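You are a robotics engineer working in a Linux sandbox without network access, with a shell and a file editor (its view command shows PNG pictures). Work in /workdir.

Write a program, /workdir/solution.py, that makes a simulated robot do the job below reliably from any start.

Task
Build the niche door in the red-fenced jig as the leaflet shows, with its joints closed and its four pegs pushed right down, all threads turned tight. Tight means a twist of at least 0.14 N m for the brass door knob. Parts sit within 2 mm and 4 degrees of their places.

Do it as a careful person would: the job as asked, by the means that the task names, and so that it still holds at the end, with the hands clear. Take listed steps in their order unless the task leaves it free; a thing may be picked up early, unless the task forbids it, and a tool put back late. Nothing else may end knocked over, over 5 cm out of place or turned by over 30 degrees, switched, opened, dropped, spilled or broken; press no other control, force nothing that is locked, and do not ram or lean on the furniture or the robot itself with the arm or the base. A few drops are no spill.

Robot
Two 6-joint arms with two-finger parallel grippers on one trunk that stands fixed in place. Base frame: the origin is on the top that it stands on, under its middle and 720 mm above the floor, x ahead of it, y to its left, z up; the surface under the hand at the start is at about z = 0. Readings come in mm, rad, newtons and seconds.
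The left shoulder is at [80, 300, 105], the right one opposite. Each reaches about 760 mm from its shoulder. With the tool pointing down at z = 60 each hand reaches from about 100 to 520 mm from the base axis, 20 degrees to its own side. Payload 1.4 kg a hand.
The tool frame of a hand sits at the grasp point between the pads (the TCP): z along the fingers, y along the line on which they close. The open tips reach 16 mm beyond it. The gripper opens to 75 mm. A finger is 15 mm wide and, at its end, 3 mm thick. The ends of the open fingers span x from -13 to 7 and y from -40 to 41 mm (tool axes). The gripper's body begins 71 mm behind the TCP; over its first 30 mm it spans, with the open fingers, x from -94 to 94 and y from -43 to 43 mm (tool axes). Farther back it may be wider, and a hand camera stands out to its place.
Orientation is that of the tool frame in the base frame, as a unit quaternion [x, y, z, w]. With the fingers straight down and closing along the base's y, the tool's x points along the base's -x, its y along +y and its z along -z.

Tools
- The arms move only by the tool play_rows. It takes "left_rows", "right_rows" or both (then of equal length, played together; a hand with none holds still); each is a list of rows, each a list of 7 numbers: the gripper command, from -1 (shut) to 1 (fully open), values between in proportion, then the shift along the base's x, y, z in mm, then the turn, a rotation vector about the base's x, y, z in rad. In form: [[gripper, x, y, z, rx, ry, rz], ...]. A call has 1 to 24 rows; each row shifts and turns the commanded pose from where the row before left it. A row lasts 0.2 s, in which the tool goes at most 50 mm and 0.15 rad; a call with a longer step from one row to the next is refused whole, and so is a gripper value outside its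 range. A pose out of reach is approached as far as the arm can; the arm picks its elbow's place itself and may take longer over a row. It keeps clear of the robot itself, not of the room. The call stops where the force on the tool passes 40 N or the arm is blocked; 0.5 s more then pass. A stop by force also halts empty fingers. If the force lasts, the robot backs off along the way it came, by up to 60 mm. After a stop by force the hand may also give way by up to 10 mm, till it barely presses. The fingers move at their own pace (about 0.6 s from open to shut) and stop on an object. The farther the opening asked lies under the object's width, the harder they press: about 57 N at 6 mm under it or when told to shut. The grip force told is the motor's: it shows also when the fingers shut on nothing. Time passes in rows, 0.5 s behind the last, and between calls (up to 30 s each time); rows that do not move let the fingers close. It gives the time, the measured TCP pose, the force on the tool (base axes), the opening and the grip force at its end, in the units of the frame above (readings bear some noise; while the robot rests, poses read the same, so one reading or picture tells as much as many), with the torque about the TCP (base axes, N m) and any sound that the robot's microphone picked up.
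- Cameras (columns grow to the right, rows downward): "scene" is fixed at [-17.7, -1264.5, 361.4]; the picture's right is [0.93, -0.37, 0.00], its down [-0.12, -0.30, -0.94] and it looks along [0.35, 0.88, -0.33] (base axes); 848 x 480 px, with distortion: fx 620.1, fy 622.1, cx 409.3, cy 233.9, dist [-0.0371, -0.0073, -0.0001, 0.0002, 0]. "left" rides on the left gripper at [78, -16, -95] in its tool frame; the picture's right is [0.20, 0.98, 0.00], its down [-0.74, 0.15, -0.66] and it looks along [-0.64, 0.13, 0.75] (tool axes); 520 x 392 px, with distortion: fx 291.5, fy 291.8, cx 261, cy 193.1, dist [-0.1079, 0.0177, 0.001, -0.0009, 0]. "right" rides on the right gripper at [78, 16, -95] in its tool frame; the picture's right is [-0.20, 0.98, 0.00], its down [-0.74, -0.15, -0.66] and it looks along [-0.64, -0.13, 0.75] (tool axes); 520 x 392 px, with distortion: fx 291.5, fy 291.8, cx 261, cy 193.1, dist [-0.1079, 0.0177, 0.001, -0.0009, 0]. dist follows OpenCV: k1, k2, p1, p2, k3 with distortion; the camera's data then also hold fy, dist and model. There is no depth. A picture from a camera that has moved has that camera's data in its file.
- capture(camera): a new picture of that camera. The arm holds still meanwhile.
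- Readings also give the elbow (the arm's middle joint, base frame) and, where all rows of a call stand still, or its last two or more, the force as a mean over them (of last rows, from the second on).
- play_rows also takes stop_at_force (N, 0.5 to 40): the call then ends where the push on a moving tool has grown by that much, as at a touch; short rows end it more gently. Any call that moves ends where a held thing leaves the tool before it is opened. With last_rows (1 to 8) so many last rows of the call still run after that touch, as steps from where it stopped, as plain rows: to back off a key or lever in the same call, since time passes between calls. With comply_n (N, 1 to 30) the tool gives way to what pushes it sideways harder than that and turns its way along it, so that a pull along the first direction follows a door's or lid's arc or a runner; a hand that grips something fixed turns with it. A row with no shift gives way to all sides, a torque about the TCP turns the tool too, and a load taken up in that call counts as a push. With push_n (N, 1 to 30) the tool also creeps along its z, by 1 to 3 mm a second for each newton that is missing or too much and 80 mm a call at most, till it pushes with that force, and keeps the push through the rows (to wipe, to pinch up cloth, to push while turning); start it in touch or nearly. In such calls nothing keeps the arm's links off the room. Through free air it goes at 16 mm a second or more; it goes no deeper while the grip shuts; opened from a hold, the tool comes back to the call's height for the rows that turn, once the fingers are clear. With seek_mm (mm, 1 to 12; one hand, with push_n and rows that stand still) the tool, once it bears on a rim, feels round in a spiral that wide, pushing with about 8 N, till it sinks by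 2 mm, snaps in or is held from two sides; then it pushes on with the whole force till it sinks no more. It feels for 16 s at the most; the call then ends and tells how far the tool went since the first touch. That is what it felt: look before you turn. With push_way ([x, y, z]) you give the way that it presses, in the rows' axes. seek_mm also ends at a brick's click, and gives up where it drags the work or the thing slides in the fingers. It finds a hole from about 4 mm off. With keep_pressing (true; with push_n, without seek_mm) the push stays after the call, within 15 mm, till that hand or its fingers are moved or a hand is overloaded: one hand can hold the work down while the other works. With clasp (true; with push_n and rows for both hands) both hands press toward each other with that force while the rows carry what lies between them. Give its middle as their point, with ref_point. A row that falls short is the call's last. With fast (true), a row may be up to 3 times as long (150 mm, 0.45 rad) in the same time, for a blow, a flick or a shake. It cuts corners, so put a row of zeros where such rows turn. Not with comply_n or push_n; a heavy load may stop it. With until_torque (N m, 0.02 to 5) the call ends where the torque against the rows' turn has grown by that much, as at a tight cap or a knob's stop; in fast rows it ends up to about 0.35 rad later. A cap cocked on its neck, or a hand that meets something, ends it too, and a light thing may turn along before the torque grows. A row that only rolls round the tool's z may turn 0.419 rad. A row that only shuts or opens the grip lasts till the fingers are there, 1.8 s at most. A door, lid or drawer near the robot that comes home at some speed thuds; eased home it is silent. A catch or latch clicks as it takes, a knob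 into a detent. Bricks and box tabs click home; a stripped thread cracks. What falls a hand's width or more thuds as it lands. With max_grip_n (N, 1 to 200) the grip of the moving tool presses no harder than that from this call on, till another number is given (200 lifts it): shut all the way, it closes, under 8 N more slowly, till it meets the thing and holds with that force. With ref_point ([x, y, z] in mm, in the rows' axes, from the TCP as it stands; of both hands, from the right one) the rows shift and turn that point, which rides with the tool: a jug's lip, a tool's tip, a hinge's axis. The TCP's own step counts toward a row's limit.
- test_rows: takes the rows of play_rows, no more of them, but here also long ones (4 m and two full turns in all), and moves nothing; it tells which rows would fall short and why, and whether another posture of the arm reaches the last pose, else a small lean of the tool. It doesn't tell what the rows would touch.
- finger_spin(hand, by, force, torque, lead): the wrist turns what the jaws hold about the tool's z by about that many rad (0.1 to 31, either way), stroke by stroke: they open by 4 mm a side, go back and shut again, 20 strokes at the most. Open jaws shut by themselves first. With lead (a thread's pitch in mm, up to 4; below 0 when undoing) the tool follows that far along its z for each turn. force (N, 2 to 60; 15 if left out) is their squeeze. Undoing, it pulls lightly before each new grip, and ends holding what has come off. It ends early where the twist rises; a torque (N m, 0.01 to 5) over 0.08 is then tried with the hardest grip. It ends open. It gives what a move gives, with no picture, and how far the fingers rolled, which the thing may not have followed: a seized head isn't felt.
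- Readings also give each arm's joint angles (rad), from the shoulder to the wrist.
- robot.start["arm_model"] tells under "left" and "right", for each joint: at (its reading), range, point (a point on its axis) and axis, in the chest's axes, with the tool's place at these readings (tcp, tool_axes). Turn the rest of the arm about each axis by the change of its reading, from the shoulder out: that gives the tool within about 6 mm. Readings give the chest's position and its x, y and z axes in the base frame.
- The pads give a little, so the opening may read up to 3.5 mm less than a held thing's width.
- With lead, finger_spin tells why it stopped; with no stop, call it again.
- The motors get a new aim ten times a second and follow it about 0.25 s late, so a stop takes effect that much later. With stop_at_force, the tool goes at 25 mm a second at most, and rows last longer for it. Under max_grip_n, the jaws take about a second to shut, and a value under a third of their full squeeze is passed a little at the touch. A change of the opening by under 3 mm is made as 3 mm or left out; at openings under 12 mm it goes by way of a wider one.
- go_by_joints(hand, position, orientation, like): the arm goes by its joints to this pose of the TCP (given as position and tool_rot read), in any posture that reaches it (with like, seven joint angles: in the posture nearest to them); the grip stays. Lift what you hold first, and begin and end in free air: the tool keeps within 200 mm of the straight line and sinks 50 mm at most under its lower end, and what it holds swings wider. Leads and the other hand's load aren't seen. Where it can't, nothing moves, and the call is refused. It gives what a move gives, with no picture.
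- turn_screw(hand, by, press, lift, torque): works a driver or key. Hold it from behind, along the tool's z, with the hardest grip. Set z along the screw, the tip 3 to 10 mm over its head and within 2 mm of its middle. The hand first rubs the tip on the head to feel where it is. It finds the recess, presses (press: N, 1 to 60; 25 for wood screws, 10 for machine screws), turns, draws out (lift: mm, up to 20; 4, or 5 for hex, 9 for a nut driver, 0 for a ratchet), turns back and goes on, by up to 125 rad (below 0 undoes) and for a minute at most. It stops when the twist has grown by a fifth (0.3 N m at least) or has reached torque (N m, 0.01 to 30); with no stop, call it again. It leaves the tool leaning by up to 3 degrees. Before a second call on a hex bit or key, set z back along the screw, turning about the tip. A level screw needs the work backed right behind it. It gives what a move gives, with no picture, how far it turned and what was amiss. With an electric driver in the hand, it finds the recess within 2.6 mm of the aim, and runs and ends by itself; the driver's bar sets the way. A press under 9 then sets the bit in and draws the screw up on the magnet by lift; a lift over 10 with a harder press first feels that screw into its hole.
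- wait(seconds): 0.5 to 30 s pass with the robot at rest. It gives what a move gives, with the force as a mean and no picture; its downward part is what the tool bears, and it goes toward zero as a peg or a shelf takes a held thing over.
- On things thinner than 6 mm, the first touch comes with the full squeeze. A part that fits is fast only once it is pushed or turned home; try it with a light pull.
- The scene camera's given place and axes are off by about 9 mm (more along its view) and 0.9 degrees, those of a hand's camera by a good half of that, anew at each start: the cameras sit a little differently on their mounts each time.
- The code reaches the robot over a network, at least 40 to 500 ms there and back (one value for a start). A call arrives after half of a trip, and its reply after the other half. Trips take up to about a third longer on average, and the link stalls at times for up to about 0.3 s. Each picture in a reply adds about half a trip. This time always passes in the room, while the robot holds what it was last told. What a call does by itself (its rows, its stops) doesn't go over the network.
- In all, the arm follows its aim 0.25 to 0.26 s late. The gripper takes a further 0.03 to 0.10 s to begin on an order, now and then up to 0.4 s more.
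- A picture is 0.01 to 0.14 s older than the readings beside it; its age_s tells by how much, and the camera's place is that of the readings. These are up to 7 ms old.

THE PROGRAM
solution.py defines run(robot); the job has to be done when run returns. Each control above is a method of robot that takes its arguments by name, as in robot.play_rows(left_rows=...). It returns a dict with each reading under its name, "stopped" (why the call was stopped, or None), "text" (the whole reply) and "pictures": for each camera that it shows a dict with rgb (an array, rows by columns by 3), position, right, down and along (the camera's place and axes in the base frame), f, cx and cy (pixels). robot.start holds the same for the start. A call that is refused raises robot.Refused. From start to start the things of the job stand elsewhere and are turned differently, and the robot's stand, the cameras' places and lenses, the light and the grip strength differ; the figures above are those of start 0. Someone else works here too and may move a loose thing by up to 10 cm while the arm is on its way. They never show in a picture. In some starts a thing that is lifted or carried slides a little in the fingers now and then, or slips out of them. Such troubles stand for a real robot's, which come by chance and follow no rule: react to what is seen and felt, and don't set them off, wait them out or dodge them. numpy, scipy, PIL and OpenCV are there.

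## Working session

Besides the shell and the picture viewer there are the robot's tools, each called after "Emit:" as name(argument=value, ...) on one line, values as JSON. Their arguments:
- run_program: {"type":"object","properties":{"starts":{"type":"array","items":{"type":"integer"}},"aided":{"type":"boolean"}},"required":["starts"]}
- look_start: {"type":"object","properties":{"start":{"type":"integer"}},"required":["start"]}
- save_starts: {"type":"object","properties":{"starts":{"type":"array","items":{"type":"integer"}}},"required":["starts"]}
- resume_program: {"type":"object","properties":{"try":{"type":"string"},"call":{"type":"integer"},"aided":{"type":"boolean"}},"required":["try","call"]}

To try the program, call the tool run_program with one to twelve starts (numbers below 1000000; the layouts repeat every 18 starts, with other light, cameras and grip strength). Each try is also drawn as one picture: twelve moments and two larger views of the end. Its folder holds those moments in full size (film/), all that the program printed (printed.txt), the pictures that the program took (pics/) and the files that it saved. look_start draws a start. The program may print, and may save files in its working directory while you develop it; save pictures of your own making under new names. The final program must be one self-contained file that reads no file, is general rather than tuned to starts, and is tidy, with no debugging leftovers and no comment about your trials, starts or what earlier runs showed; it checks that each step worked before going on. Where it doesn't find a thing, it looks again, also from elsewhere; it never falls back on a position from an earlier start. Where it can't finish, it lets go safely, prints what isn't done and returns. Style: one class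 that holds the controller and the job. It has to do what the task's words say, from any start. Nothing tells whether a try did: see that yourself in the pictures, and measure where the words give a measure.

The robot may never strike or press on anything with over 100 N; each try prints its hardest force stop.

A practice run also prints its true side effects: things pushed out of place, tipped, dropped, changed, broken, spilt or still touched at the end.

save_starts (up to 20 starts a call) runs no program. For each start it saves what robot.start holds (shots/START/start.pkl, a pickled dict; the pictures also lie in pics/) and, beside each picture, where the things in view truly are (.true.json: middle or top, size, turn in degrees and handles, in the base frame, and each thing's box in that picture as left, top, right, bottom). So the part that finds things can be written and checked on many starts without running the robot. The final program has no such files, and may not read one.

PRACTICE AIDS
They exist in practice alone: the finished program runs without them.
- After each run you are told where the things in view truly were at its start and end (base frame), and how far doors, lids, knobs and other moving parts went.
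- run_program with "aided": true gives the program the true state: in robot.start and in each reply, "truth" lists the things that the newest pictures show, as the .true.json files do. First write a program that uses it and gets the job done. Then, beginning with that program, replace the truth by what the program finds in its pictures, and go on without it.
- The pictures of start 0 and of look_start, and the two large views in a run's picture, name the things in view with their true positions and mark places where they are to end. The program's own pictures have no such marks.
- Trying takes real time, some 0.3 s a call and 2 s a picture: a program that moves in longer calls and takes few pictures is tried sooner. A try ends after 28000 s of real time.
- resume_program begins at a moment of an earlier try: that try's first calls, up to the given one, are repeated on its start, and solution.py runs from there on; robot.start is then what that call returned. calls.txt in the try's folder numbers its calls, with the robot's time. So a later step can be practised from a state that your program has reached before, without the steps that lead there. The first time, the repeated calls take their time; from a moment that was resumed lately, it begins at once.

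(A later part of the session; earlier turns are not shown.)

View /workdir/out/a.png

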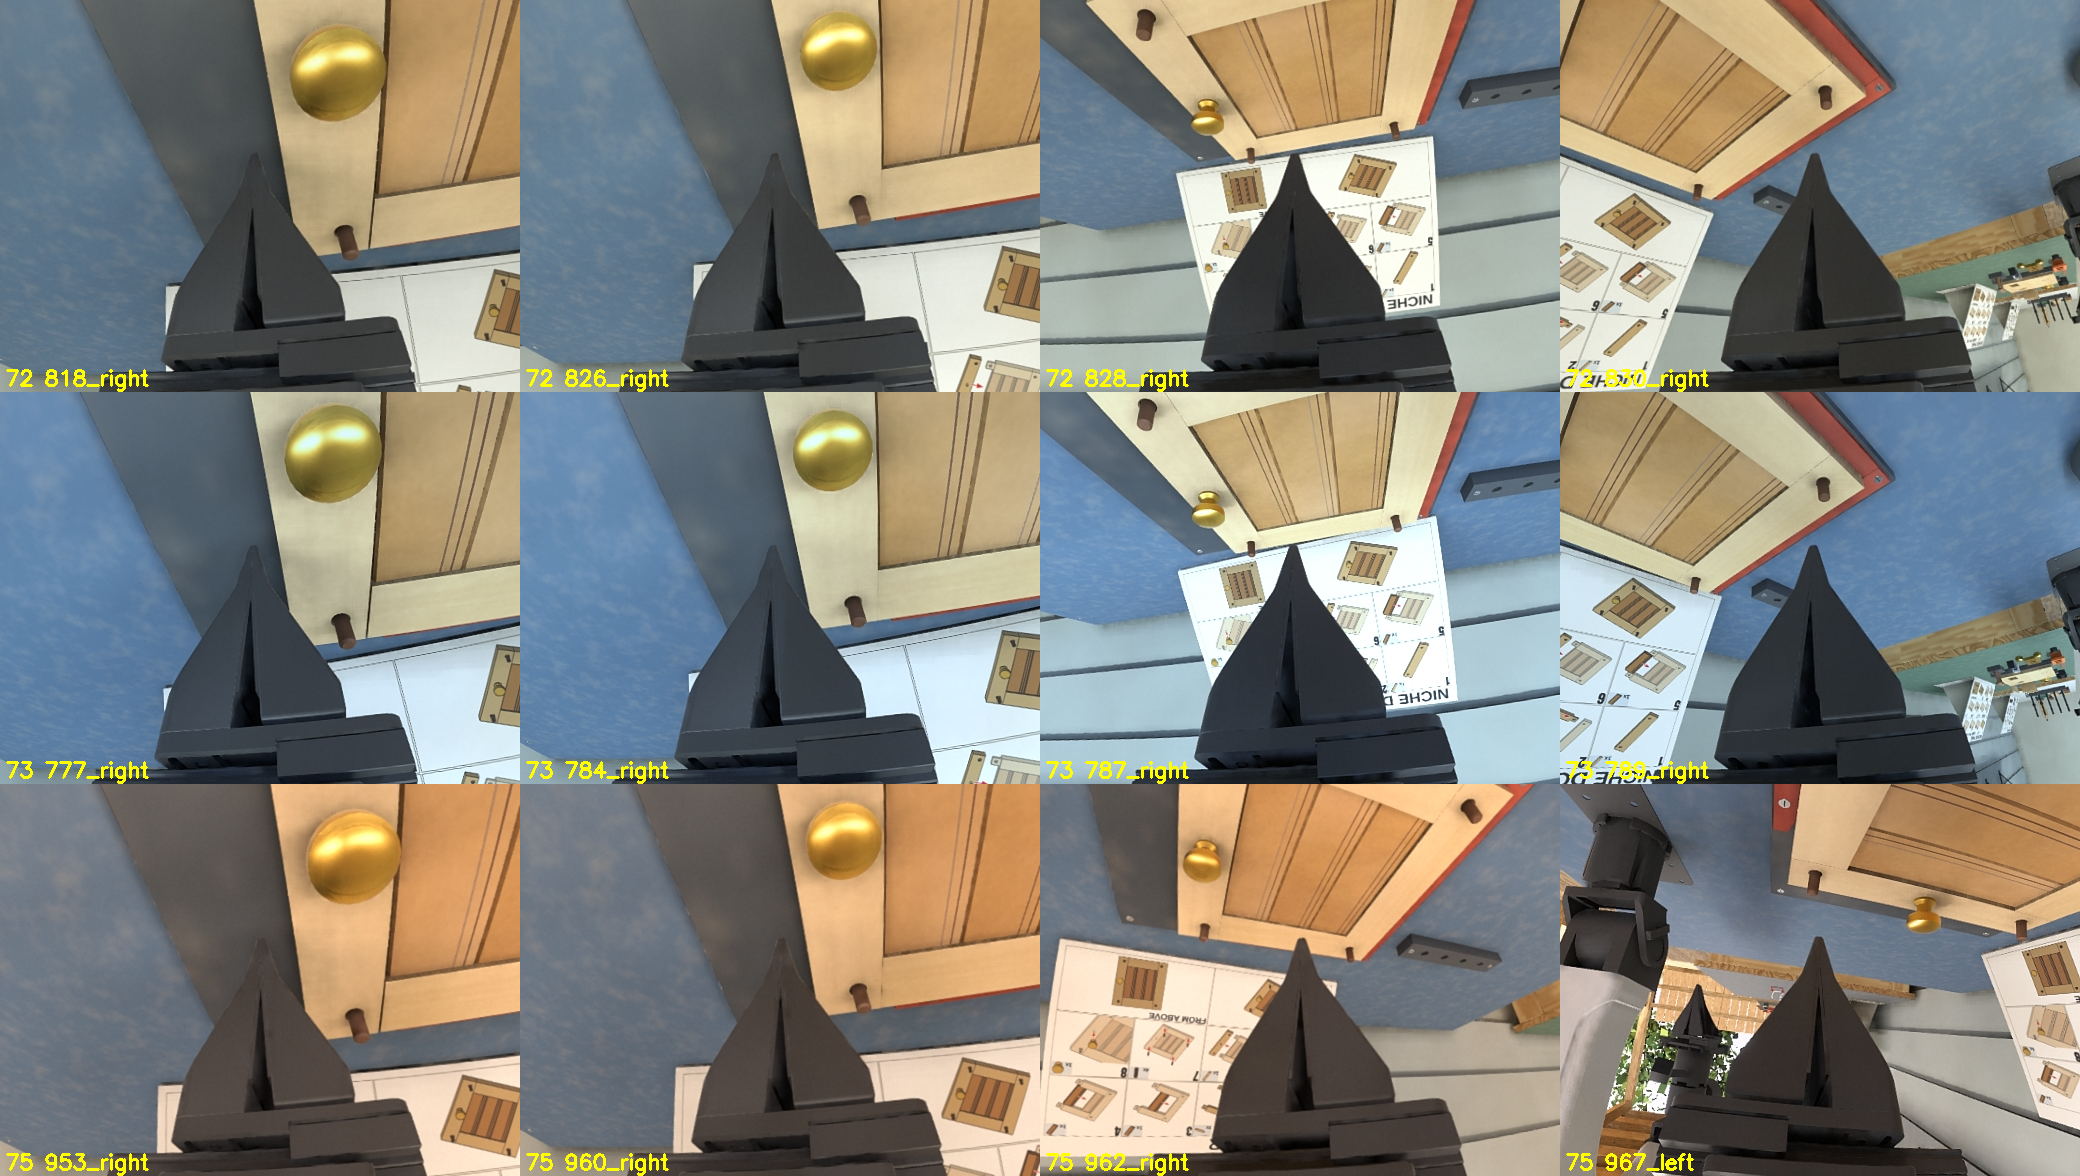

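View /workdir/out/b.png

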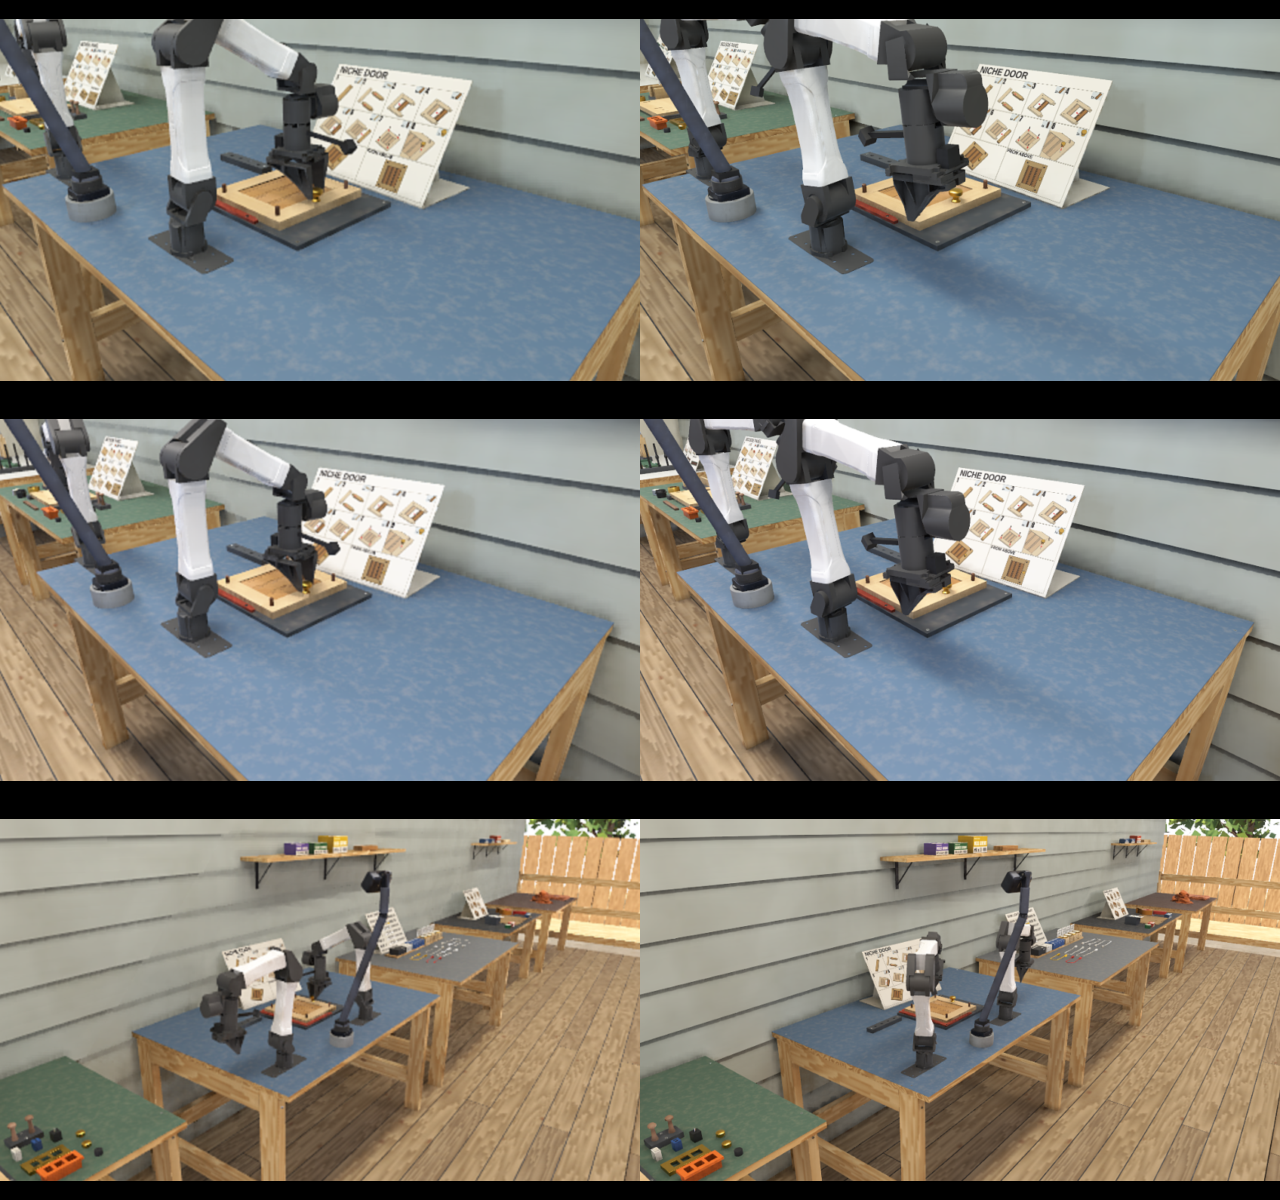

